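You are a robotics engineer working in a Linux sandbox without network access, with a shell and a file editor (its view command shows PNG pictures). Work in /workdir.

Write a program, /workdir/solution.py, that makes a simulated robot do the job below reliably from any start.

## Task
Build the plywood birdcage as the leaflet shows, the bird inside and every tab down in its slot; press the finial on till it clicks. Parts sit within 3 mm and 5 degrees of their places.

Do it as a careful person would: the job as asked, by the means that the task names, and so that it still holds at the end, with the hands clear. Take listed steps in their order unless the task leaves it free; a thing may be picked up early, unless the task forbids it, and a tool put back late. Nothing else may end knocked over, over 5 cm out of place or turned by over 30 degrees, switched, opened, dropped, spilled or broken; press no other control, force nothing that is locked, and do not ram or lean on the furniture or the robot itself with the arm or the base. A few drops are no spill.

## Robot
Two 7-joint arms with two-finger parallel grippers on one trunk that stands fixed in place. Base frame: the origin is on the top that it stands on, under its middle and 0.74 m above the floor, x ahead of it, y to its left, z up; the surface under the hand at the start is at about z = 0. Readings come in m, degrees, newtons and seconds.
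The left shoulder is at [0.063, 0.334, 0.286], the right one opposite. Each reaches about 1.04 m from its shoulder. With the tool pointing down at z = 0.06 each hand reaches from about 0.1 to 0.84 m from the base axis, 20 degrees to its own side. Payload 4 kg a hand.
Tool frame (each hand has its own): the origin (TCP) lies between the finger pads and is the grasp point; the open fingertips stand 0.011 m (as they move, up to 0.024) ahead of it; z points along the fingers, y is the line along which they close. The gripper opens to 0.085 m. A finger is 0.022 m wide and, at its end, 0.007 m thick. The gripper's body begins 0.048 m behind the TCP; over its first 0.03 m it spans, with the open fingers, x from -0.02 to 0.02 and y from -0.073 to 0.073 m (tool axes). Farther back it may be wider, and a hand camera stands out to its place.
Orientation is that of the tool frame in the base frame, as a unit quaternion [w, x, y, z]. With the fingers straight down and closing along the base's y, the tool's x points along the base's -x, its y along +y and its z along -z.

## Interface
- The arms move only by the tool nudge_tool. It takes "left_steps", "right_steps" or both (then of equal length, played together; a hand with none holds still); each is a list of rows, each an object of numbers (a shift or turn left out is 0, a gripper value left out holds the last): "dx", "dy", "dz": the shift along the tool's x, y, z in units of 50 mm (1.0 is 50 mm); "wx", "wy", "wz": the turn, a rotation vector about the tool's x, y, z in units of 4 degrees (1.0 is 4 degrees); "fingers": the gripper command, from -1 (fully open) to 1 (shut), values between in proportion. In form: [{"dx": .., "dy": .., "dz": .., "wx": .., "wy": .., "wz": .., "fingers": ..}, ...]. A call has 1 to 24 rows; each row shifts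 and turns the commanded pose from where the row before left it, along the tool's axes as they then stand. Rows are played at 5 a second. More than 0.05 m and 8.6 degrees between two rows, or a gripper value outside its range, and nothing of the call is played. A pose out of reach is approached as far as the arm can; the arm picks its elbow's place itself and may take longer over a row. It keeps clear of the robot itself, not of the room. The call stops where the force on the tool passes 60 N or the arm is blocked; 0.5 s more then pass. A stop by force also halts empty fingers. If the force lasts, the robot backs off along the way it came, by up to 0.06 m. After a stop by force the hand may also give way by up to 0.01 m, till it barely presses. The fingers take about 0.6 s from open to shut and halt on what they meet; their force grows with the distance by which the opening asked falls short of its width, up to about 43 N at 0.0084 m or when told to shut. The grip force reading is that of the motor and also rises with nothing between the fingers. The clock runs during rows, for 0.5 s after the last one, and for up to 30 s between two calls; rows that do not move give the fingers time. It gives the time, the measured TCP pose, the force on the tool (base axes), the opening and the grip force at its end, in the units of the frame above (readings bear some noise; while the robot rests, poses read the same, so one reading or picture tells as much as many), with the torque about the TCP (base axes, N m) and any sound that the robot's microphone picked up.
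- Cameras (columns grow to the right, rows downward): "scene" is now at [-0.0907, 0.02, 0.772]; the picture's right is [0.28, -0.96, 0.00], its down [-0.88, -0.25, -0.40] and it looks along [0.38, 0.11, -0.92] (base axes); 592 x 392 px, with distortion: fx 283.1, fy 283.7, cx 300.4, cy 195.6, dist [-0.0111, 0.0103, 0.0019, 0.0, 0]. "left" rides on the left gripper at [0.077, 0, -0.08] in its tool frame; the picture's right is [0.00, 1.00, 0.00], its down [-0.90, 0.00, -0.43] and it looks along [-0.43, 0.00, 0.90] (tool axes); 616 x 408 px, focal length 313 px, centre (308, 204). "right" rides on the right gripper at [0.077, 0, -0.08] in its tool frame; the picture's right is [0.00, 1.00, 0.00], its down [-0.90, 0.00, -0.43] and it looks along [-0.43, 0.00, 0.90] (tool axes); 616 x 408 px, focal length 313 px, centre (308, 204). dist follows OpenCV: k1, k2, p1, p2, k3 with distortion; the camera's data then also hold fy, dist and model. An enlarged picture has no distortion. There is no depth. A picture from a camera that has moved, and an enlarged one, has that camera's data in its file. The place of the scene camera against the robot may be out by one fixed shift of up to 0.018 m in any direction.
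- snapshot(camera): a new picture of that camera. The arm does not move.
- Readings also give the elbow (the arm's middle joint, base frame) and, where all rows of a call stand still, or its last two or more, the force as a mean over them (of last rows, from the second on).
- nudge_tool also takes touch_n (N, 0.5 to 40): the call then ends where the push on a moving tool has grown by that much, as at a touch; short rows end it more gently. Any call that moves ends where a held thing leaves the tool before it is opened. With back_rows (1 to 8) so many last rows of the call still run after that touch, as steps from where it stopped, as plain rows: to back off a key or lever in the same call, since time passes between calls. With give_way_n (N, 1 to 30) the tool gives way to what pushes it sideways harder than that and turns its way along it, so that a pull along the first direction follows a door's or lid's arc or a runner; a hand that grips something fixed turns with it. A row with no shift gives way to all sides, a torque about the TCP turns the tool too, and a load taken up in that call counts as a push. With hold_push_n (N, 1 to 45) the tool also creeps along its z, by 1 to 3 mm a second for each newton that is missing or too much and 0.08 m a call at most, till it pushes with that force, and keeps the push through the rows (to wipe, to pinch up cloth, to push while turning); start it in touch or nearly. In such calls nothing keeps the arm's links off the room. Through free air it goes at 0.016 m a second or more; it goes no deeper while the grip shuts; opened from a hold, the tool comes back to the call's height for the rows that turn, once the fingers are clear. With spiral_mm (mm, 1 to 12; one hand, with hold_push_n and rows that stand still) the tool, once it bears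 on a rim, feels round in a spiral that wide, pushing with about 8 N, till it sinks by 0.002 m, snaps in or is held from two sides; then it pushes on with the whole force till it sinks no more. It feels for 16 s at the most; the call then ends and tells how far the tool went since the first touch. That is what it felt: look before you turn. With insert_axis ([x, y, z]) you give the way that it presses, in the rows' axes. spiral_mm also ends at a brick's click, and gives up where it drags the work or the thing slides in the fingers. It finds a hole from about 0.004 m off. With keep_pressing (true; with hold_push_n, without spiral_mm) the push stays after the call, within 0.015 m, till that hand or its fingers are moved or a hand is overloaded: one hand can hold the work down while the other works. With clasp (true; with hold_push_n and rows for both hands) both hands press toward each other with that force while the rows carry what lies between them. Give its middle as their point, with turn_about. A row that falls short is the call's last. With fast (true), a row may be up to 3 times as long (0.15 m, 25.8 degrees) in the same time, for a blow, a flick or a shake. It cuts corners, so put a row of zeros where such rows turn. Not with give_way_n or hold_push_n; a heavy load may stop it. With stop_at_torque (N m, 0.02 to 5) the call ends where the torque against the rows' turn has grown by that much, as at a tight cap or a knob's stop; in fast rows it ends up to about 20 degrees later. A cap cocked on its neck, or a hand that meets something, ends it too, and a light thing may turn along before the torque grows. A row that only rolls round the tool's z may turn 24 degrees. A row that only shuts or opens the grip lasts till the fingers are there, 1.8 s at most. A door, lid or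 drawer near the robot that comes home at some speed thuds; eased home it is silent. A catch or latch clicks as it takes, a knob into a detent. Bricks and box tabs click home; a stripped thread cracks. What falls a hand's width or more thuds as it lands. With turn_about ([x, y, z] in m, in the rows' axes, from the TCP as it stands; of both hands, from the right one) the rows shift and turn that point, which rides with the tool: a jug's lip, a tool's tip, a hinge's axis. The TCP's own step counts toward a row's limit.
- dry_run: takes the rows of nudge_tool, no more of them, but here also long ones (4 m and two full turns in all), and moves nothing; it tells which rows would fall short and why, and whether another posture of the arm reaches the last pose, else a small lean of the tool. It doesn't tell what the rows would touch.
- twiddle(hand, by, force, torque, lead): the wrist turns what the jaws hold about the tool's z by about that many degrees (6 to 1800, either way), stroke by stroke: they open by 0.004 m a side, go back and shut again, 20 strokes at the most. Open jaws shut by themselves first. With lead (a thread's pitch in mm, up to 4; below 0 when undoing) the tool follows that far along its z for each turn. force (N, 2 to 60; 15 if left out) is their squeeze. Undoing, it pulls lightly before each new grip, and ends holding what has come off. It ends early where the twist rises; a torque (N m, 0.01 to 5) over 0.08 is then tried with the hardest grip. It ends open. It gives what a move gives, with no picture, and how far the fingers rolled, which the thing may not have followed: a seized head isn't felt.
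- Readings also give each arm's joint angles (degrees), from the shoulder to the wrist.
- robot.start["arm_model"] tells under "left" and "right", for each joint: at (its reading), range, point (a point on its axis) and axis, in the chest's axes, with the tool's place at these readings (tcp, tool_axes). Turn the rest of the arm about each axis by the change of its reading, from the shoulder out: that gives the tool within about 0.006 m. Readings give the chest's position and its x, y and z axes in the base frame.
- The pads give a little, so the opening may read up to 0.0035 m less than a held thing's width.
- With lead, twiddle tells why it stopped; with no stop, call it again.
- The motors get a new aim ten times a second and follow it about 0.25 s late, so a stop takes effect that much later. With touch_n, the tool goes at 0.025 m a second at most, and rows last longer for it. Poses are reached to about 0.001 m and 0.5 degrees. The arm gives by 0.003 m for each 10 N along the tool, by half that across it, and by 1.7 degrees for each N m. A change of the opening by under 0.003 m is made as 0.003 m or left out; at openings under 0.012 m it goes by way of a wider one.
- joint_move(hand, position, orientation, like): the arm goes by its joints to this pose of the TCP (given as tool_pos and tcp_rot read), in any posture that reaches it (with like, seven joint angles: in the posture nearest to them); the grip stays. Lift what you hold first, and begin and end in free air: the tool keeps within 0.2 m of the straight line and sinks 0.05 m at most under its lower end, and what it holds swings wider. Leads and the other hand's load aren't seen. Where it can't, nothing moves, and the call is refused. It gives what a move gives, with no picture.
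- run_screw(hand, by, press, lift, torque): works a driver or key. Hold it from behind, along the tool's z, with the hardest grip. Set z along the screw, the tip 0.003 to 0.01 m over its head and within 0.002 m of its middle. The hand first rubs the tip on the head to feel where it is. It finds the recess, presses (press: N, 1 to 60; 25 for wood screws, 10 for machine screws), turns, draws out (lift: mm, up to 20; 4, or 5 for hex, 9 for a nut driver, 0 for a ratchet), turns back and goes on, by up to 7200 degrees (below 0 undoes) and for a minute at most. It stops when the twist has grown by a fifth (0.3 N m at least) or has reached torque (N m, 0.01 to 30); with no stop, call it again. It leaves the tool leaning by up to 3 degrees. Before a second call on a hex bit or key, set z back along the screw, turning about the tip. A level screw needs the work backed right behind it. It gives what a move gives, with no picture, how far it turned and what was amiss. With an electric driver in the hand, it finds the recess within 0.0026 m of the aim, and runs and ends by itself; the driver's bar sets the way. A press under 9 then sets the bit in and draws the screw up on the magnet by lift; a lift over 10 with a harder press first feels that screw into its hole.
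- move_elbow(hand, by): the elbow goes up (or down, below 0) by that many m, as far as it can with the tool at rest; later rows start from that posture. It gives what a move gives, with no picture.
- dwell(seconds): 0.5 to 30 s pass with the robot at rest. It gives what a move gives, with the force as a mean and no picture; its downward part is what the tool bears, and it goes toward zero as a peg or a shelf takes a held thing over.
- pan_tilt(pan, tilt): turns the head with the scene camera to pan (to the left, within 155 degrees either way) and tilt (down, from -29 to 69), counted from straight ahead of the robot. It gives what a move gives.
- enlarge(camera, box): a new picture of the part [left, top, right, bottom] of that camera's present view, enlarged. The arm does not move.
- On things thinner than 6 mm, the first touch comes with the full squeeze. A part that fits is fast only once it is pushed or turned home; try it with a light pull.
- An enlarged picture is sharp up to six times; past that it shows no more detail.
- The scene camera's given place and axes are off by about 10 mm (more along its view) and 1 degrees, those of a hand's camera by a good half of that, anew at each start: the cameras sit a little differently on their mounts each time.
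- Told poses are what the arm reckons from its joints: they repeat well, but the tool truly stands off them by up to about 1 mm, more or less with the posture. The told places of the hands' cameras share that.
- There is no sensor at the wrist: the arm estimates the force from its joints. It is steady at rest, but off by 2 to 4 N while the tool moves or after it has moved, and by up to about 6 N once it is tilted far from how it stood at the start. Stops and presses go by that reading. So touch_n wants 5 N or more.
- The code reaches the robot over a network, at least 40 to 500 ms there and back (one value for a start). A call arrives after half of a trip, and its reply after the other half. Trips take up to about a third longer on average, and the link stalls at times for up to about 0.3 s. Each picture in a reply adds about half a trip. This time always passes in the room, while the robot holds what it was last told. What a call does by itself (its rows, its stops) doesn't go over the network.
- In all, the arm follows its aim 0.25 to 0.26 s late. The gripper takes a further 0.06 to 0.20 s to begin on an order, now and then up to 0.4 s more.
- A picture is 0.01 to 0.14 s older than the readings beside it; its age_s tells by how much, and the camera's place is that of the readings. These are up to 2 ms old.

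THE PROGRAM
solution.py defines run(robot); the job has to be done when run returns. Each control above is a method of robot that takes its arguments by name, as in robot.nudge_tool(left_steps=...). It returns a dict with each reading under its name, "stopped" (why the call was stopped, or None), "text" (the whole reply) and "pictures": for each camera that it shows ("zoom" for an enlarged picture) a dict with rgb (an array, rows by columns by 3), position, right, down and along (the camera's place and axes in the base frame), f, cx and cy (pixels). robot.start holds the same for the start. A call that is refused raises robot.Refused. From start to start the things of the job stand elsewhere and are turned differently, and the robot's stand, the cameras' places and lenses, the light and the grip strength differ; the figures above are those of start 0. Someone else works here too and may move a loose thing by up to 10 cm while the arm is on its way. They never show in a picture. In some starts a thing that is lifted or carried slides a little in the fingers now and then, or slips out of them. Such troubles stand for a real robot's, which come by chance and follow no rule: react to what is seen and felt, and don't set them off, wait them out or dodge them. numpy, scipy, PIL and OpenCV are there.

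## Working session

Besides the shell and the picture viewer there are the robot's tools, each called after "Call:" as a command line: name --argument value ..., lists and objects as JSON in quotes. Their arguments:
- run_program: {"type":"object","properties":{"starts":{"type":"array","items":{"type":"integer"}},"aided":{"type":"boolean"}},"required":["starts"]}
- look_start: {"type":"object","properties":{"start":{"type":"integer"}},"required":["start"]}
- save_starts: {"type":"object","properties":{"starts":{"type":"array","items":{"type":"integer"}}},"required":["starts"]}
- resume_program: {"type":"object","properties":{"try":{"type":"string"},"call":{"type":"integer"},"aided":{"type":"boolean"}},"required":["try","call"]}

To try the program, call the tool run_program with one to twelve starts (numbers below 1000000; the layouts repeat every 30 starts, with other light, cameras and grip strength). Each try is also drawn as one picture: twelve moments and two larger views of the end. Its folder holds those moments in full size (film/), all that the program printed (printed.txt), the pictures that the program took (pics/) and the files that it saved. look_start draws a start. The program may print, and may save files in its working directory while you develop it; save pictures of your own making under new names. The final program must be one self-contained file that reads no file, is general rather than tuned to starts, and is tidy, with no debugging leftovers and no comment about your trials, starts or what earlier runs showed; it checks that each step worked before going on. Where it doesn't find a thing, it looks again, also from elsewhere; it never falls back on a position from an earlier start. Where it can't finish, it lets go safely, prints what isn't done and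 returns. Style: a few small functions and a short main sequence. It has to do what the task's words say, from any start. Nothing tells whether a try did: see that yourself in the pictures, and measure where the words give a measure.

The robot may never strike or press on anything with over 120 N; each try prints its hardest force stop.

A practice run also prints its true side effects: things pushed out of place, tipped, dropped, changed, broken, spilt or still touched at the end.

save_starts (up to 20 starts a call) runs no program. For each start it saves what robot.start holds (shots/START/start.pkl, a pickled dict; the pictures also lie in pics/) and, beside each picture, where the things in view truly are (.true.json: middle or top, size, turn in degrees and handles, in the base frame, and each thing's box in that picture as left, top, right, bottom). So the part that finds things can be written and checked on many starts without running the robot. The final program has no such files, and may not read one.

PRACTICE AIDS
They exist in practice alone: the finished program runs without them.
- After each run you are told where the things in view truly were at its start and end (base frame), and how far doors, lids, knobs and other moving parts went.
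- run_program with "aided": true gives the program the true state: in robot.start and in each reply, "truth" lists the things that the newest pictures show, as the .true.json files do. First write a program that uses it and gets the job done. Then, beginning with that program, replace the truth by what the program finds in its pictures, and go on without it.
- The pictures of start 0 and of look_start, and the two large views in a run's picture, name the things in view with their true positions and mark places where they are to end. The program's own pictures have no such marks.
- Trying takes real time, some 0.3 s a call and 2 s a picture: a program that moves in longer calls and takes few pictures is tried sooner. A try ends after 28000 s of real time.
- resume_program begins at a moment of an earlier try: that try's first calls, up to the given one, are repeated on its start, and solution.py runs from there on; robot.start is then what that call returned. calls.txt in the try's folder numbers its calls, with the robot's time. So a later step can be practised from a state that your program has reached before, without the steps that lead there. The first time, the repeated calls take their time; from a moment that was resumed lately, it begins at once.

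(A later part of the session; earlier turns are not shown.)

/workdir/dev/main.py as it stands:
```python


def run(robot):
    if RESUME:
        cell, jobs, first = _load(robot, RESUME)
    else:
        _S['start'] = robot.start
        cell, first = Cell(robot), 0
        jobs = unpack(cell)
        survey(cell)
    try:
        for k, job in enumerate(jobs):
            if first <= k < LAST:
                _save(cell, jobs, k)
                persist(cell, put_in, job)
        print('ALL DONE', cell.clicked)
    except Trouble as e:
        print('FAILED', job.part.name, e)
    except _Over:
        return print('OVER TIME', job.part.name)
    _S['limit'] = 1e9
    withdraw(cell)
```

```bash
cd /workdir; wc -l dev/s1.py dev/s2.py dev/s3.py dev/hook.py dev/main.py; cat dev/s1.py
```

```text
  441 dev/s1.py
  195 dev/s2.py
  893 dev/s3.py
  114 dev/hook.py
   22 dev/main.py
 1665 total
"""Builds the plywood birdcage: bird, door, three sides, roof frame, two arches and the finial.

Every part has a small 3-D model.  The cameras find a part by matching the model's edges to a
picture; a hand looks again just before each grip and each insertion, and after letting go.
Poses are 4x4 matrices in the base frame; lengths are in metres unless marked as millimetres.
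"""
from dataclasses import dataclass, field, replace
from functools import cached_property, lru_cache
from itertools import islice, product

import cv2
import numpy as np
from scipy.interpolate import RegularGridInterpolator
from scipy.ndimage import distance_transform_edt, gaussian_filter1d
from scipy.optimize import least_squares
from scipy.spatial import cKDTree
from scipy.spatial.transform import Rotation

MM, DEG = 1e-3, np.pi / 180
inv, norm = np.linalg.inv, np.linalg.norm


class Trouble(Exception):
    """A step did not work."""


# ---------------------------------------------------------------- poses

def motion(v):
    """The pose for a shift v[:3] and a rotation vector v[3:]; v may be a stack of such."""
    v = np.asarray(v, float)
    T = np.zeros(v.shape[:-1] + (4, 4))
    T[..., :3, :3] = Rotation.from_rotvec(v[..., 3:]).as_matrix()
    T[..., :3, 3], T[..., 3, 3] = v[..., :3], 1
    return T


def amount(T):
    """The shift and rotation vector of a pose."""
    return np.r_[T[:3, 3], Rotation.from_matrix(T[:3, :3]).as_rotvec()]


def shift(x=0.0, y=0.0, z=0.0):
    return motion([x, y, z, 0, 0, 0])


def turn(x=0.0, y=0.0, z=0.0):
    """A rotation, in degrees."""
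    return motion([0, 0, 0, x * DEG, y * DEG, z * DEG])


def spread(x=0.0, y=0.0, z=0.0, rx=0.0, ry=0.0, rz=0.0):
    """Six amounts of motion, given in millimetres and degrees."""
    return np.array([x * MM, y * MM, z * MM, rx * DEG, ry * DEG, rz * DEG])


def apply(T, points):
    return points @ T[:3, :3].T + T[:3, 3]


def unit(v):
    return v / (norm(v, axis=-1, keepdims=True) + 1e-12)


def heading(v):
    return np.arctan2(v[1], v[0]) / DEG


def level(T):
    """The pose on the table under T, with the same heading."""
    return shift(*T[:2, 3]) @ turn(z=heading(T[:, 0]))


DOWN = turn(y=180)      # fingers straight down, closing along y
UPRIGHT = turn(x=90)    # stands a drawing in the xy plane up in the xz plane


# ---------------------------------------------------------------- models of the parts (millimetres)

TABLE, GROUND, DARK, PALE, PLY = (205, 203, 198), (140, 128, 118), (130, 90, 70), (175, 130, 82), (185, 150, 95)
BURNT, HOLE, TEAL, YELLOW, BLACK = (100, 68, 44), (35, 27, 22), (38, 120, 115), (205, 155, 25), (45, 45, 45)


def box(w, h, x=0.0, y=0.0):
    return np.array([(-w, -h), (w, -h), (w, h), (-w, h)]) / 2 + (x, y)


def arc(a, b, start, end, n, x=0.0, y=0.0):
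    t = np.linspace(start, end, n) * DEG
    return np.c_[x + a * np.cos(t), y + b * np.sin(t)]


def disc(r, x=0.0, y=0.0):
    return arc(r, r, 0, 330, 12, x, y)


def mirrored(*pieces):
    """A whole outline from its right half, which is drawn from the bottom up."""
    half = np.vstack(pieces)
    return np.vstack([half, half[::-1] * (-1, 1)])


def fourfold(*loops):
    return [loop @ turn(z=a)[:2, :2].T for a in (0, 90, 180, 270) for loop in loops]


def plate(outline, holes, low, high, colour, rim, inside=None, frame=np.eye(4)):
    """The faces of a cut sheet, each as (loops, colour). Outlines run anticlockwise."""
    def lift(loop, z):
        return apply(frame, np.c_[loop, np.full(len(loop), z)] * MM)
    loops = [np.asarray(outline, float)] + [hole[::-1] for hole in holes]
    faces = [([lift(loop, high) for loop in loops], colour), ([lift(loop[::-1], low) for loop in loops], colour)]
    for k, loop in enumerate(loops):
        a, b = lift(loop, low), lift(loop, high)
        faces += [([np.array([a[i - 1], a[i], b[i], b[i - 1]])], inside if k and inside else rim)
                  for i in range(len(loop))]
    return faces


def lathe(profile, colour):
    """The faces of a turned part, from (radius, height) pairs that run from the bottom up."""
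    rings = [np.c_[arc(r, r, 0, 345, 24), np.full(24, z)] * MM for r, z in profile]
    faces = [([rings[0][::-1]], colour), ([rings[-1]], colour)]
    return faces + [([np.array([a[i - 1], a[i], b[i], b[i - 1]])], colour)
                    for a, b in zip(rings, rings[1:]) for i in range(24)]


class Shape:
    """Faces to draw, and points along their edges to look for in a picture."""

    def __init__(self, faces, spacing=2 * MM):
        self.loops = [loops for loops, _ in faces]
        self.colour = np.array([colour for _, colour in faces], float)
        self.corner = np.array([loops[0][0] for loops in self.loops])
        self.normal = unit(np.array([np.cross(loops[0], np.roll(loops[0], -1, 0)).sum(0) * 1e6
                                     for loops in self.loops]))
        edges = {}
        for face, loops in enumerate(self.loops):
            for loop in loops:
                for a, b in zip(loop, np.roll(loop, -1, 0)):
                    edges.setdefault(frozenset(map(tuple, np.round([a, b], 6))), [a, b]).append(face)
        rows = []
        for a, b, *sides in edges.values():
            n = int(norm(b - a) / spacing) + 1
            rows += [[*(a + (b - a) * (i + 0.5) / n), *unit(b - a), sides[0], sides[-1]] for i in range(n)]
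        rows = np.array(rows)
        self.point, self.along, self.sides = rows[:, :3], rows[:, 3:6], rows[:, 6:].astype(int)
        self.low, self.high = self.point.min(0), self.point.max(0)
        self.tree = cKDTree(self.point)


def base_shape(w, d, h, holes, colour, rim, inside):
    return Shape(plate(box(w, d), holes, 0, h, colour, rim, inside) + plate(box(w - 6, d - 6), [], 1, 4, inside, inside))


def wall_shape(colour, lower_windows):
    outline = mirrored([(20.5, -13), (22, -11.5), (22, 0), (39, 0), (39, 90), (27, 90), (27, 95.8),
                        (25.8, 97), (14.2, 97), (13, 95.8), (13, 90)])
    holes = [np.vstack([[(x - 5, 62), (x + 5, 62)], arc(5, 5, 0, 180, 5, x, 79)]) for x in range(-28, 29, 14)]
    holes += [box(10, 48, x, 32) for x in lower_windows]
    return Shape(plate(outline, holes, -2, 2, colour, BURNT, frame=UPRIGHT))


def arch_shape(colour, under, crown):
    foot = [(35.5, 0), (35.5, -3.8), (36.7, -5), (46.3, -5), (47.5, -3.8), (47.5, 0)]
    outline = mirrored(under, arc(33, 28, 80, 0, 11), foot, arc(50, 48, 0, 82, 14), crown)
    holes = [disc(2.25, side * x, z) for side in (-1, 1) for x, z in ((19.4, 33.8), (31.7, 24.7), (39.4, 11.9))]
    return Shape(plate(outline, holes, -2, 2, colour, BURNT, frame=UPRIGHT))


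@lru_cache
def gripper_shape(gap):
    """A generous outline of the two fingers; it hides whatever lies behind them."""
    g, tip = gap / 2 / MM, fingertip(gap) / MM
    pad = [(g, tip - 38), (g + 7.5, tip - 38), (g + 7.5, tip), (g, tip)]
    link = [(g + 1, -50), (72, -50), (g + 32, tip - 52), (g + 15, tip - 30), (g + 13, tip - 5), (g + 1, tip - 5)]
    frames = [turn(z=a) @ UPRIGHT for a in (90, -90)]
    return Shape([face for frame in frames for outline, half in ((pad, 11.5), (link, 10))
                  for face in plate(outline, [], -half, half, BLACK, BLACK, frame=frame)], spacing=1)


def fingertip(gap):
    """How far the fingertips stand ahead of the TCP at this opening."""
    return -0.0329 + np.sqrt(0.0571 ** 2 - (gap / 2 - 0.0051) ** 2)


BIRD_OUTLINE = [(-1, 34.5), (5, 35), (10, 37.3), (13, 40.5), (14, 44), (14, 47.7), (17, 51.4), (22.7, 53.3), (17, 55.3),
                (14.5, 58.7), (10.5, 60), (6.5, 58.8), (4, 56), (3.2, 53.3), (-3, 53.3), (-9.5, 51.5), (-25, 56),
                (-22, 48), (-14.5, 41.5), (-11, 37.8), (-6, 35.2)]
FINIAL_PROFILE = [(7, 0), (9, 1.5), (9, 10.8), (3.5, 15.4), (6.5, 19.3), (6.4, 22.2), (1.9, 27.8)]
BASES = ("board", "stand", "plinth")
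FLAT = ("roof frame", *BASES)
SHAPES = {
    "plinth": base_shape(116, 116, 18, fourfold(box(45, 4.6, 0, 42)) + [disc(3.5)], DARK, BURNT, HOLE),
    "stand": base_shape(100, 230, 18, [box(46.5, 4.8, 0, y) for y in (-90, -30, 30, 90)], PALE, PALE, BURNT),
    "board": base_shape(130, 285, 14, [box(13.6, 5, x, y) for x in (-41.5, 41.5) for y in (62.5, 122.5)]
                        + [disc(3.5, -25, 7.5)], PALE, PALE, BURNT),
    "door": wall_shape(TEAL, (-28, 28)),
    "side": wall_shape(PLY, range(-28, 29, 14)),
    "roof frame": Shape(plate(box(108, 108), [box(52, 52)] + fourfold(box(15.2, 5, -20, 42), box(15.2, 5, 20, 42),
                                                                      box(4.6, 13, 0, 41.5)), 0, 6, DARK, BURNT, HOLE)),
    "slotted arch": arch_shape(TEAL, [(1, 28)], [(3.5, 47.9), (2.3, 46), (2.3, 38)]),
    "spiked arch": arch_shape(PLY, [(2.3, 38), (2.3, 30), (3.6, 27.8)], [(2, 48), (2, 56), (1, 57)]),
    "bird": Shape(plate(BIRD_OUTLINE, [], -3, 3, YELLOW, BURNT, frame=UPRIGHT)
                  + lathe([(3, -9), (3, -0.1), (6, 0), (6, 20), (2.9, 26), (2.9, 34)], PLY)),
    "finial": Shape(lathe(FINIAL_PROFILE, YELLOW), 1 * MM),
}


class Thing:
    """A part as the program believes it to be: a shape, and its place on whatever carries it."""

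    def __init__(self, name, base=None, local=np.eye(4), shape=None):
        self.name, self.base, self.local, self.shape = name, base, local, shape or SHAPES[name]

    @property
    def pose(self):
        return self.base.pose @ self.local if self.base else self.local

    @pose.setter
    def pose(self, T):
        self.local = inv(self.base.pose) @ T if self.base else T

    def put(self, base, pose):
        self.base = base
        self.pose = pose

    @property
    def root(self):
        return self.base.root if self.base else self

    @property
    def middle(self):
        return apply(self.pose, (self.shape.low + self.shape.high) / 2)

    def extent(self, margin):
        """The corners of a box around it."""
        return apply(self.pose, np.array(list(product(*zip(self.shape.low - margin, self.shape.high + margin)))))

    def at(self, base, local):
        """A stand-in for this thing at another place."""
        return Thing(self.name, base, local)

    def coincides(self, other):
        return norm((self.pose - other.pose)[:3, 3]) < 6 * MM and self.pose[:3, 0] @ other.pose[:3, 0] > 0.99

    def rides_on(self, other):
        return self is other or (self.base is not None and self.base.rides_on(other))


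# ---------------------------------------------------------------- seeing

class Picture:
    """One picture without distortion, and the pose of the camera that took it."""

    def __init__(self, data):
        self.rgb = data["rgb"].astype(np.float32)
        self.grey = np.median(self.rgb, (0, 1))
        self.f, self.centre = data["f"], np.array([data["cx"], data["cy"]])
        self.pose = camera_pose(data)

    def pixels(self, seen):
        """Pixels of points that are given in the camera's frame."""
        return self.centre + self.f * seen[..., :2] / np.maximum(seen[..., 2:], 1e-3)

    def on_plane(self, pixels, z):
        """Where the rays through these pixels meet the level z."""
        rays = np.c_[(pixels - self.centre) / self.f, np.ones(len(pixels))] @ self.pose[:3, :3].T
        return self.pose[:3, 3] + rays * ((z - self.pose[2, 3]) / rays[:, 2:])

    def tint(self, first, second):
        """By how much one colour channel outweighs another, taking the table as grey."""
        rgb = cv2.GaussianBlur(self.rgb, (0, 0), 0.7) / self.grey + 0.03
        return (rgb[..., first] - rgb[..., second]) / (rgb[..., first] + rgb[..., second])

    @cached_property
    def yellow(self):
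        """How much of each pixel something yellow covers, in light or shade: 0 to 1."""
        r, g, b = cv2.split(cv2.GaussianBlur(self.rgb, (0, 0), 0.7) / self.grey)
        chroma, around = g - b - np.abs(r - g), np.ones((5, 5))
        near = cv2.dilate((self.tint(1, 2) - np.abs(self.tint(0, 1)) > 0.16).astype(np.uint8), around)
        return near * np.clip(1.6 * chroma / np.maximum(cv2.dilate(chroma, around), 0.05) - 0.3, 0, 1).astype(np.float32)

    def showing(self, thing):
        """The image in which to look for a thing. The finial is round and shaded all over: only its outline tells."""
        return self.yellow[..., None] * np.float32(YELLOW) if thing.name == "finial" else self.rgb


def camera_pose(data):
    T = shift(*data["position"])
    T[:3, :3] = Rotation.from_matrix(np.c_[data["right"], data["down"], data["along"]]).as_matrix()
    return T


def sample(image, pixels, how=cv2.INTER_LINEAR):
    """Values of an image at an (m, n, 2) array of pixels."""
    return cv2.remap(image, pixels.astype(np.float32), None, how, borderMode=cv2.BORDER_REPLICATE)


def render(pic, things):
    """Flat colour, inverse depth and face number of each pixel, as the picture should show them.
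    Where no base is drawn, a part may lie on anything: its ground is a mean of table, wood and shadow."""
    h, w = pic.rgb.shape[:2]
    near, number = np.zeros((h, w), np.float32), np.zeros((h, w), np.float32)
    colours, firsts = [TABLE if any(thing.name in BASES for thing in things) else GROUND], []
    u, v = (np.arange(w) - pic.centre[0]) / pic.f, (np.arange(h) - pic.centre[1]) / pic.f
    for thing in things:
        shape, T = thing.shape, inv(pic.pose) @ thing.pose
        normal = shape.normal @ T[:3, :3].T
        offset = (normal * apply(T, shape.corner)).sum(1)
        firsts.append(len(colours))
        colours += list(shape.colour * (0.62 + 0.38 * np.clip(shape.normal @ thing.pose[2, :3], -0.3, 1))[:, None])
        for face in np.flatnonzero(offset < -1e-5):
            loops = [pic.pixels(apply(T, loop)).clip(-3e4, 3e4) for loop in shape.loops[face]]
            x0, y0 = np.maximum(loops[0].min(0), 0).astype(int)
            x1, y1 = np.minimum(loops[0].max(0) + 2, (w, h)).astype(int)
            if x1 > x0 and y1 > y0:
                mask = np.zeros((y1 - y0, x1 - x0), np.uint8)
                cv2.fillPoly(mask, [np.round((loop - (x0, y0)) * 16).astype(np.int32) for loop in loops], 1, shift=4)
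                a, b, c = normal[face] / offset[face]
                depths = apply(T, shape.loops[face][0])[:, 2]
                here = np.minimum(a * u[x0:x1] + b * v[y0:y1, None] + c, 1 / max(depths.min(), 1e-3))
                front = (mask > 0) & (here > near[y0:y1, x0:x1])
                near[y0:y1, x0:x1][front] = here[front]
                number[y0:y1, x0:x1][front] = firsts[-1] + face
    return np.array(colours, np.float32)[number.astype(int)], near, number, firsts


def visible_edges(pic, things, wanted, gap=2.0):
    """Edge points of the wanted things that should show: base frame points, directions along the
    edge, and the step in colour between `gap` pixels on one side and on the other."""
    colour, near, number, firsts = render(pic, things)
    if wanted[0].name == "finial":
        colour = (np.searchsorted(firsts, number, "right") == things.index(wanted[0]) + 1)[..., None] * np.float32(YELLOW)
    colour = cv2.GaussianBlur(colour, (0, 0), gap / 3)
    found = [np.zeros((0, 9))]
    for thing in wanted:
        shape, T = thing.shape, inv(pic.pose) @ thing.pose
        seen, normals = apply(T, shape.point), shape.normal[shape.sides] @ T[:3, :3].T
        facing = ((normals * seen[:, None]).sum(2) < 0).sum(1)
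        crease = (normals[:, 0] * normals[:, 1]).sum(1) < 0.7
        at, across = edge_pixels(pic, seen, shape.along @ T[:3, :3].T)
        keep = ((facing == 1) | (facing == 2) & crease) & (seen[:, 2] > 0.02)
        if not keep.any():
            continue
        keep &= (at > 5).all(1) & (at < np.array(pic.rgb.shape[1::-1]) - 6).all(1)
        sides = np.array([-1, 1])[:, None, None] * across
        own = sample(number, at + 1.5 * sides, cv2.INTER_NEAREST)[..., None] == shape.sides + firsts[things.index(thing)]
        free = sample(near, at + 1.5 * sides, cv2.INTER_NEAREST) * (seen[:, 2] - 3 * MM) < 1
        step = np.diff(sample(colour, at + gap * sides), axis=0)[0]
        keep &= (own.any(2) | free).all(0) & (norm(step, axis=1) > 25)
        found.append(np.c_[apply(thing.pose, shape.point), shape.along @ thing.pose[:3, :3].T, step][keep])
    return np.split(np.vstack(found), 3, axis=1)


def edge_pixels(pic, seen, along):
    """Pixels of edge points given in the camera's frame, and the direction across the edge there."""
    at = pic.pixels(seen)
    tangent = unit(pic.pixels(seen + 1e-4 * along) - at)
    return at, np.c_[-tangent[:, 1], tangent[:, 0]]


def leverage(pic, T, points, across):
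    """Pixels that edge points move across their edge for each of the six motions of their frame T (seen from the camera)."""
    seen = apply(T, points)
    pull = np.c_[across, -(across * seen[:, :2]).sum(1) / seen[:, 2]] * pic.f / seen[:, 2:] @ T[:3, :3]
    return np.c_[pull, np.cross(points, pull)]


def scan(pic, things, thing, span, tolerance, frame=None, wanted=None):
    """Tries a grid of motions of the thing, up to `span` in `frame`, and moves it to the one that
    suits the picture best. Returns how well that suits, at most 1."""
    frame = thing.pose if frame is None else frame
    T, gap = inv(pic.pose) @ frame, max(1.5, tolerance * pic.f / (inv(pic.pose) @ thing.pose)[2, 3])
    points, along, step = visible_edges(pic, things, wanted or [t for t in things if t.rides_on(thing)], gap)
    seen = apply(inv(pic.pose), points)
    across = edge_pixels(pic, seen, along @ pic.pose[:3, :3])[1]
    sweep = np.abs(leverage(pic, T, apply(inv(T), seen), across)) @ span
    telling = np.flatnonzero(sweep > 0.25 * sweep.max(initial=4 * gap))
    if len(telling) < 5:
        return 0.0
    chosen = np.random.default_rng(0).permutation(telling)[:250]
    seen, step, across = seen[chosen], step[chosen], np.c_[across[chosen], 0 * chosen] * gap * seen[chosen, 2:] / pic.f
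    probes = apply(inv(T), np.vstack([seen - across, seen + across]))
    pitch = np.repeat([tolerance, tolerance / np.percentile(norm(probes, axis=1), 80)], 3)
    axes = [np.linspace(-s, s, 2 * int(np.ceil(s / p)) + 1) for s, p in zip(span, pitch)]
    grid = np.stack(np.meshgrid(*axes), -1).reshape(-1, 6)
    image, size = cv2.GaussianBlur(pic.showing(thing), (0, 0), gap / 3), norm(step, axis=1)
    probes, scores = np.c_[probes, np.ones(len(probes))].T.astype(np.float32), []
    for part in np.array_split(grid, len(grid) // 2000 + 1):
        moved = ((T @ motion(part))[:, :3].astype(np.float32) @ probes).transpose(0, 2, 1)
        a, b = np.split(sample(image, pic.pixels(moved)), 2, axis=1)
        match = np.einsum("hnc,nc->hn", b - a, (step / size[:, None] ** 2).astype(np.float32))
        scores.append(np.clip(match / 0.6, -0.5, 1) @ np.minimum(size, 80) / np.minimum(size, 80).sum())
    scores = np.concatenate(scores)
    best = (scores - 0.08 * norm(grid / np.maximum(span, 1e-9), axis=1)).argmax()
    thing.pose = frame @ motion(grid[best]) @ inv(frame) @ thing.pose
    return scores[best]


def find_edges(image, at, across, step, reach):
    """Offsets, along `across`, of the image's edges that match the expected colour steps; NaN for none."""
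    s = np.arange(-reach - 3, reach + 3.1, 0.5)
    line = at[:, None] + across[:, None] * s[:, None]
    beside = np.c_[across[:, 1], -across[:, 0]][:, None]
    profile = np.einsum("nsc,nc->ns", sum(sample(image, line + k * beside) for k in (-1.5, 0, 1.5)) / 3, unit(step))
    slope = 2 * gaussian_filter1d(profile, 2.0, axis=1, order=1, mode="nearest")
    peak = (slope[:, 1:-1] >= slope[:, :-2]) & (slope[:, 1:-1] > slope[:, 2:]) & (np.abs(s[1:-1]) <= reach)
    merit = peak * np.minimum(slope[:, 1:-1], 0.3 * norm(step, axis=1)[:, None]) * (1 - 0.4 * (s[1:-1] / reach) ** 2)
    i, rows = merit.argmax(1) + 1, np.arange(len(at))
    a, b, c = slope[rows, i - 1], slope[rows, i], slope[rows, i + 1]
    offset = s[i] + 0.25 * (a - c) / np.minimum(a - 2 * b + c, -1e-6)
    return np.where(merit.max(1) > np.maximum(1.5, 0.035 * norm(step, axis=1)), offset, np.nan)


def fit(pic, things, thing, slack, reach=2 * MM, frame=None, wanted=None):
    """Moves the thing so that its edges lie on the picture's. `slack` is how far it may be expected
    to move in `frame`, `reach` how far off an edge may be. Returns the share of edges that were found."""
    frame = thing.pose if frame is None else frame
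    wanted = wanted or [t for t in things if t.rides_on(thing)]
    held, x = inv(frame) @ thing.pose, np.zeros(6)
    widest = max(3.0, reach * pic.f / (inv(pic.pose) @ thing.pose)[2, 3])
    for k, radius in enumerate(np.geomspace(widest, 2.5, 6)):
        if k % 2 == 0:
            points, along, step = visible_edges(pic, things, wanted)
            if len(points) < 12:
                return 0.0
            back = inv(frame @ motion(x))
            points, along = apply(back, points), along @ back[:3, :3].T
        T = inv(pic.pose) @ frame @ motion(x)
        at, across = edge_pixels(pic, apply(T, points), along @ T[:3, :3].T)
        offset = find_edges(pic.showing(thing), at, across, step, radius)
        good = np.isfinite(offset)
        J, offset, dx = leverage(pic, T, points, across)[good], offset[good], np.zeros(6)
        prior = 1 / np.maximum(slack, 1e-7) ** 2
        for scale in np.geomspace(radius, max(0.5, radius / 6), 5):
            weight = 1 / (1 + ((offset - J @ dx) / scale) ** 2)
            dx = np.linalg.solve(J.T * weight @ J + np.diag(prior), J.T * weight @ offset - prior * x)
        x = amount(motion(x) @ motion(dx))
        thing.pose = frame @ motion(x) @ held
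    return (np.abs(offset - J @ dx) < 1.2).sum() / len(points)
```

```bash
cd /workdir; cat dev/s2.py
```

```text
# ---------------------------------------------------------------- moving

PARKED = np.array([-50, 12, 0, 88, 0, 80, 0]) * DEG     # joint angles: elbow up, hand out to the side
TRAVEL_HEIGHT = 0.26
BACK = shift(z=-0.045)      # takes the open fingers clear of a part


def raised(T, height=TRAVEL_HEIGHT):
    """The pose above T at this height. At the travel height a hand and its load clear everything on the table."""
    return shift(z=max(0, height + 0.05 * (1 + T[2, 2]) - T[2, 3])) @ T


class Arm:
    """The kinematics of one arm with its elbow up and its wrist bent down."""

    def __init__(self, start, side):
        model, chest = start["arm_model"][side], shift(*start["chest position"])
        chest[:3, :3] = np.transpose(start["chest axes"])
        self.zero, self.limits = np.radians(model["at"]), np.radians(model["range"])
        self.point, self.axis = apply(chest, np.array(model["point"])), unit(model["axis"] @ chest[:3, :3].T)
        self.tool = chest @ shift(*model["tcp"]) @ motion([0, 0, 0, *Rotation.from_matrix(model["tool_axes"]).inv().as_rotvec()])

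    def forward(self, angles):
        """Tool poses and Jacobians for a stack of joint angles."""
        T, lines = np.tile(np.eye(4), (len(angles), 1, 1)), []
        for point, axis, angle in zip(self.point, self.axis, (angles - self.zero).T):
            lines.append((T[:, :3] @ np.r_[point, 1], T[:, :3, :3] @ axis))
            T = T @ shift(*point) @ motion(np.outer(angle, np.r_[0, 0, 0, axis])) @ shift(*-point)
        T = T @ self.tool
        return T, np.stack([np.c_[np.cross(axis, T[:, :3, 3] - point), 0.3 * axis] for point, axis in lines], 2)

    def solve(self, poses):
        """Joint angles for a stack of tool poses, and how far they stay from the joints' limits (below 0: out of reach)."""
        poses, angles = np.array(poses), np.tile([0.5, 0.4, 0, 1.6, 0, 1.1, 0], (len(poses), 1))
        for _ in range(45):
            T, J = self.forward(angles)
            J[:, :, 2] = 0
            twist = Rotation.from_matrix(poses[:, :3, :3] @ T[:, :3, :3].transpose(0, 2, 1)).as_rotvec()
            error = np.c_[poses[:, :3, 3] - T[:, :3, 3], 0.3 * twist][..., None]
            step = (J.transpose(0, 2, 1) @ np.linalg.solve(J @ J.transpose(0, 2, 1) + 1e-4 * np.eye(6), error))[..., 0]
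            angles += step / np.maximum(1, np.abs(step).max(1, keepdims=True) / 0.4)
            angles[:, [3, 5]] = np.maximum(angles[:, [3, 5]], 0.1)
        angles = (angles + np.pi) % (2 * np.pi) - np.pi
        margin = np.minimum(angles - self.limits[:, 0], self.limits[:, 1] - angles)
        margin[:, [3, 5]] = np.minimum(margin[:, [3, 5]], (angles[:, [3, 5]] - 15 * DEG) / 2)
        apart = norm((poses @ [0, 0, -0.3, 1])[:, :2] - self.point[1, :2] * (1, -1), axis=1)    # wrist and other shoulder
        return angles, np.where(norm(error, axis=(1, 2)) < 1 * MM, np.minimum(margin.min(1), 8 * (apart - 0.12)), -1)


class Hand:
    """One arm with its gripper and camera."""

    def __init__(self, cell, side):
        self.cell, self.side, self.arm = cell, side, Arm(cell.reply, side)
        self.tool = Thing(side + " hand", shape=gripper_shape(0.085))
        self.update()
        self.lens = Picture(cell.reply["pictures"][side])
        self.mount = inv(self.pose) @ self.lens.pose

    def update(self):
        def reading(name):
            return self.cell.reply[f"{self.side}_{name}"]
        self.pose = shift(*reading("tool_pos"))
        self.pose[:3, :3] = Rotation.from_quat(np.roll(reading("tcp_rot"), -1)).as_matrix()
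        self.gap, self.push, self.angles = reading("finger_gap"), reading("contact_force")[2], np.radians(reading("joint angles"))
        self.tool.pose, self.tool.shape = self.pose, gripper_shape(round(self.gap, 3))

    def play(self, rows, **options):
        """Plays rows of nudge_tool. Returns why they were stopped, or None."""
        stopped = self.cell.call("nudge_tool", **{self.side + "_steps": rows}, **options)["stopped"]
        if stopped and "left the tool" in stopped:
            raise Trouble(f"a part slipped out of the {self.side} hand")
        return stopped

    def move(self, *poses, step=0.044, **options):
        """Goes through the poses along straight lines, as far as the arm follows. Returns why it was stopped, or None."""
        path = []
        for here, there in zip((self.pose, *poses), poses):
            v = amount(inv(here) @ there)
            n = int(max(norm(v[:3]) / step, norm(v[3:]) / (7.5 * DEG))) + 1
            path += [here @ motion(v * (i + 1) / n) for i in range(n)]
        for piece in np.array_split(path, len(path) // 24 + 1):
            rows = [amount(inv(a) @ b) / spread(50, 50, 50, 4, 4, 4) for a, b in zip((self.pose, *piece), piece)]
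            stopped = self.play([dict(zip(("dx", "dy", "dz", "wx", "wy", "wz"), row.tolist())) for row in rows], **options)
            if stopped or (np.abs(amount(inv(self.pose) @ piece[-1])) > spread(3, 3, 3, 0.6, 0.6, 0.6)).any():
                return stopped

    def off(self, pose):
        """How far the hand is from a pose; a turn counts as the way that it moves a point 0.1 m away."""
        return norm(amount(inv(self.pose) @ pose) * np.repeat([1, 0.1], 3))

    def go(self, *poses, within=2 * MM, **options):
        """Moves through free air till the hand is that near to the last pose. On a long way the arm
        lets its elbow sink; it is raised again, and what is left of the way is tried afresh."""
        for _ in range(6):
            stopped = self.move(*poses, **options)
            if stopped:
                raise Trouble(f"the {self.side} hand was stopped ({stopped})")
            if len(poses) > 2 and abs(np.sin(self.angles[1]) * self.angles[2]) > 15 * DEG:
                self.cell.call("move_elbow", hand=self.side, by=0.3)
            if self.off(poses[-1]) < within:
                return
            poses = poses[np.argmin([self.off(T) for T in poses]) + 2:] or poses[-1:]
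        if self.off(poses[-1]) > within + 2 * MM:
            raise Trouble(f"the {self.side} hand fell short")

    def way(self, start, goal):
        """Poses from start to goal that keep off the shoulder and turn the wrist as its joints allow."""
        first, last = self.arm.solve([start, goal])[0]
        first += 2 * np.pi * np.round((self.angles - first) / (2 * np.pi))
        s = np.linspace(0, 1, 3 + int(max(np.abs(last - first).max() / (7 * DEG), norm((goal - start)[:3, 3]) / 0.04)))[1:-1, None]
        path, shoulder = self.arm.forward(first + s * (last - first))[0], self.arm.point[1, :2]
        nearest = min(0.3, norm(start[:2, 3] - shoulder), norm(goal[:2, 3] - shoulder))
        for T, place in zip(path, start[:3, 3] + s * (goal - start)[:3, 3]):
            T[:3, 3] = *(shoulder + unit(place[:2] - shoulder) * max(nearest, norm(place[:2] - shoulder))), place[2]
        return [start, *path, goal]

    def travel(self, goal, height=TRAVEL_HEIGHT):
        """Rises to that height and crosses the table to a pose."""
        if self.off(goal) > 4 * MM:
            self.go(*self.way(raised(self.pose, height), goal), within=4 * MM)

    def swing(self, angles):
        """Goes by the joints to this posture."""
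        T = self.arm.forward(angles[None])[0][0]
        self.cell.call("joint_move", hand=self.side, position=T[:3, 3].tolist(), like=np.degrees(angles).tolist(),
                       orientation=np.roll(Rotation.from_matrix(T[:3, :3]).as_quat(), 1).tolist())

    def park(self):
        goal = self.arm.forward(PARKED[None])[0][0]
        if self.off(goal) > 0.02:
            self.travel(goal)
        if np.abs(self.angles - PARKED).max() > 15 * DEG:
            self.swing(PARKED)

    def fingers(self, gap):
        self.play([{"fingers": float(np.clip(1 - 2 * gap / 0.085, -1, 1))}])

    def look(self, points=None):
        """A picture from the hand's camera, enlarged so that it just holds these points."""
        return self.cell.picture(self.side, self.lens, self.pose @ self.mount, points)


class Cell:
    """The robot, and the things that it believes to be on the table."""

    def __init__(self, robot):
        self.robot, self.reply = robot, robot.start
        self.hands = [Hand(self, side) for side in ("left", "right")]
        self.things = [hand.tool for hand in self.hands]
        self.lens, self.correction = Picture(self.reply["pictures"]["scene"]), np.eye(4)
        self.working, self.move, self.clutter, self.clicked = self.hands[1], None, None, False

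    def call(self, control, **arguments):
        try:
            self.reply = getattr(self.robot, control)(**arguments)
        except self.robot.Refused as refusal:
            raise Trouble(f"{control} was refused ({refusal})")
        self.clicked |= any(sound in str(self.reply.get("heard")) for sound in ("snap", "click"))
        if control != "enlarge":
            for hand in self.hands:
                hand.update()
        return self.reply

    def use(self, hand):
        """Makes room for this hand."""
        self.working = hand
        for other in self.hands:
            if other is not hand:
                other.park()

    def add(self, name, base=None, local=np.eye(4)):
        self.things.append(Thing(name, base, local))
        return self.things[-1]

    def named(self, name):
        return next(thing for thing in self.things if thing.name == name)

    def picture(self, camera, lens, pose, points):
        size = np.array(lens.rgb.shape[1::-1])
        at = np.array([(0, 0), size]) if points is None else lens.pixels(apply(inv(pose), points)).clip(0, size)
        half = size * np.clip((np.ptp(at, axis=0) / size).max(), 1 / 6, 1) / 2
        middle = np.clip((at.min(0) + at.max(0)) / 2, half, size - half)
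        corners = np.r_[middle - half, middle + half].round().astype(int).tolist()
        pic = Picture(self.call("enlarge", camera=camera, box=corners)["pictures"]["zoom"])
        pic.grey, pic.pose = lens.grey, pose
        return pic

    def overview(self, points):
        """A picture from the scene camera, with both arms out of the way."""
        for hand in self.hands:
            hand.park()
        return self.picture("scene", self.lens, self.correction @ self.lens.pose, points)
```

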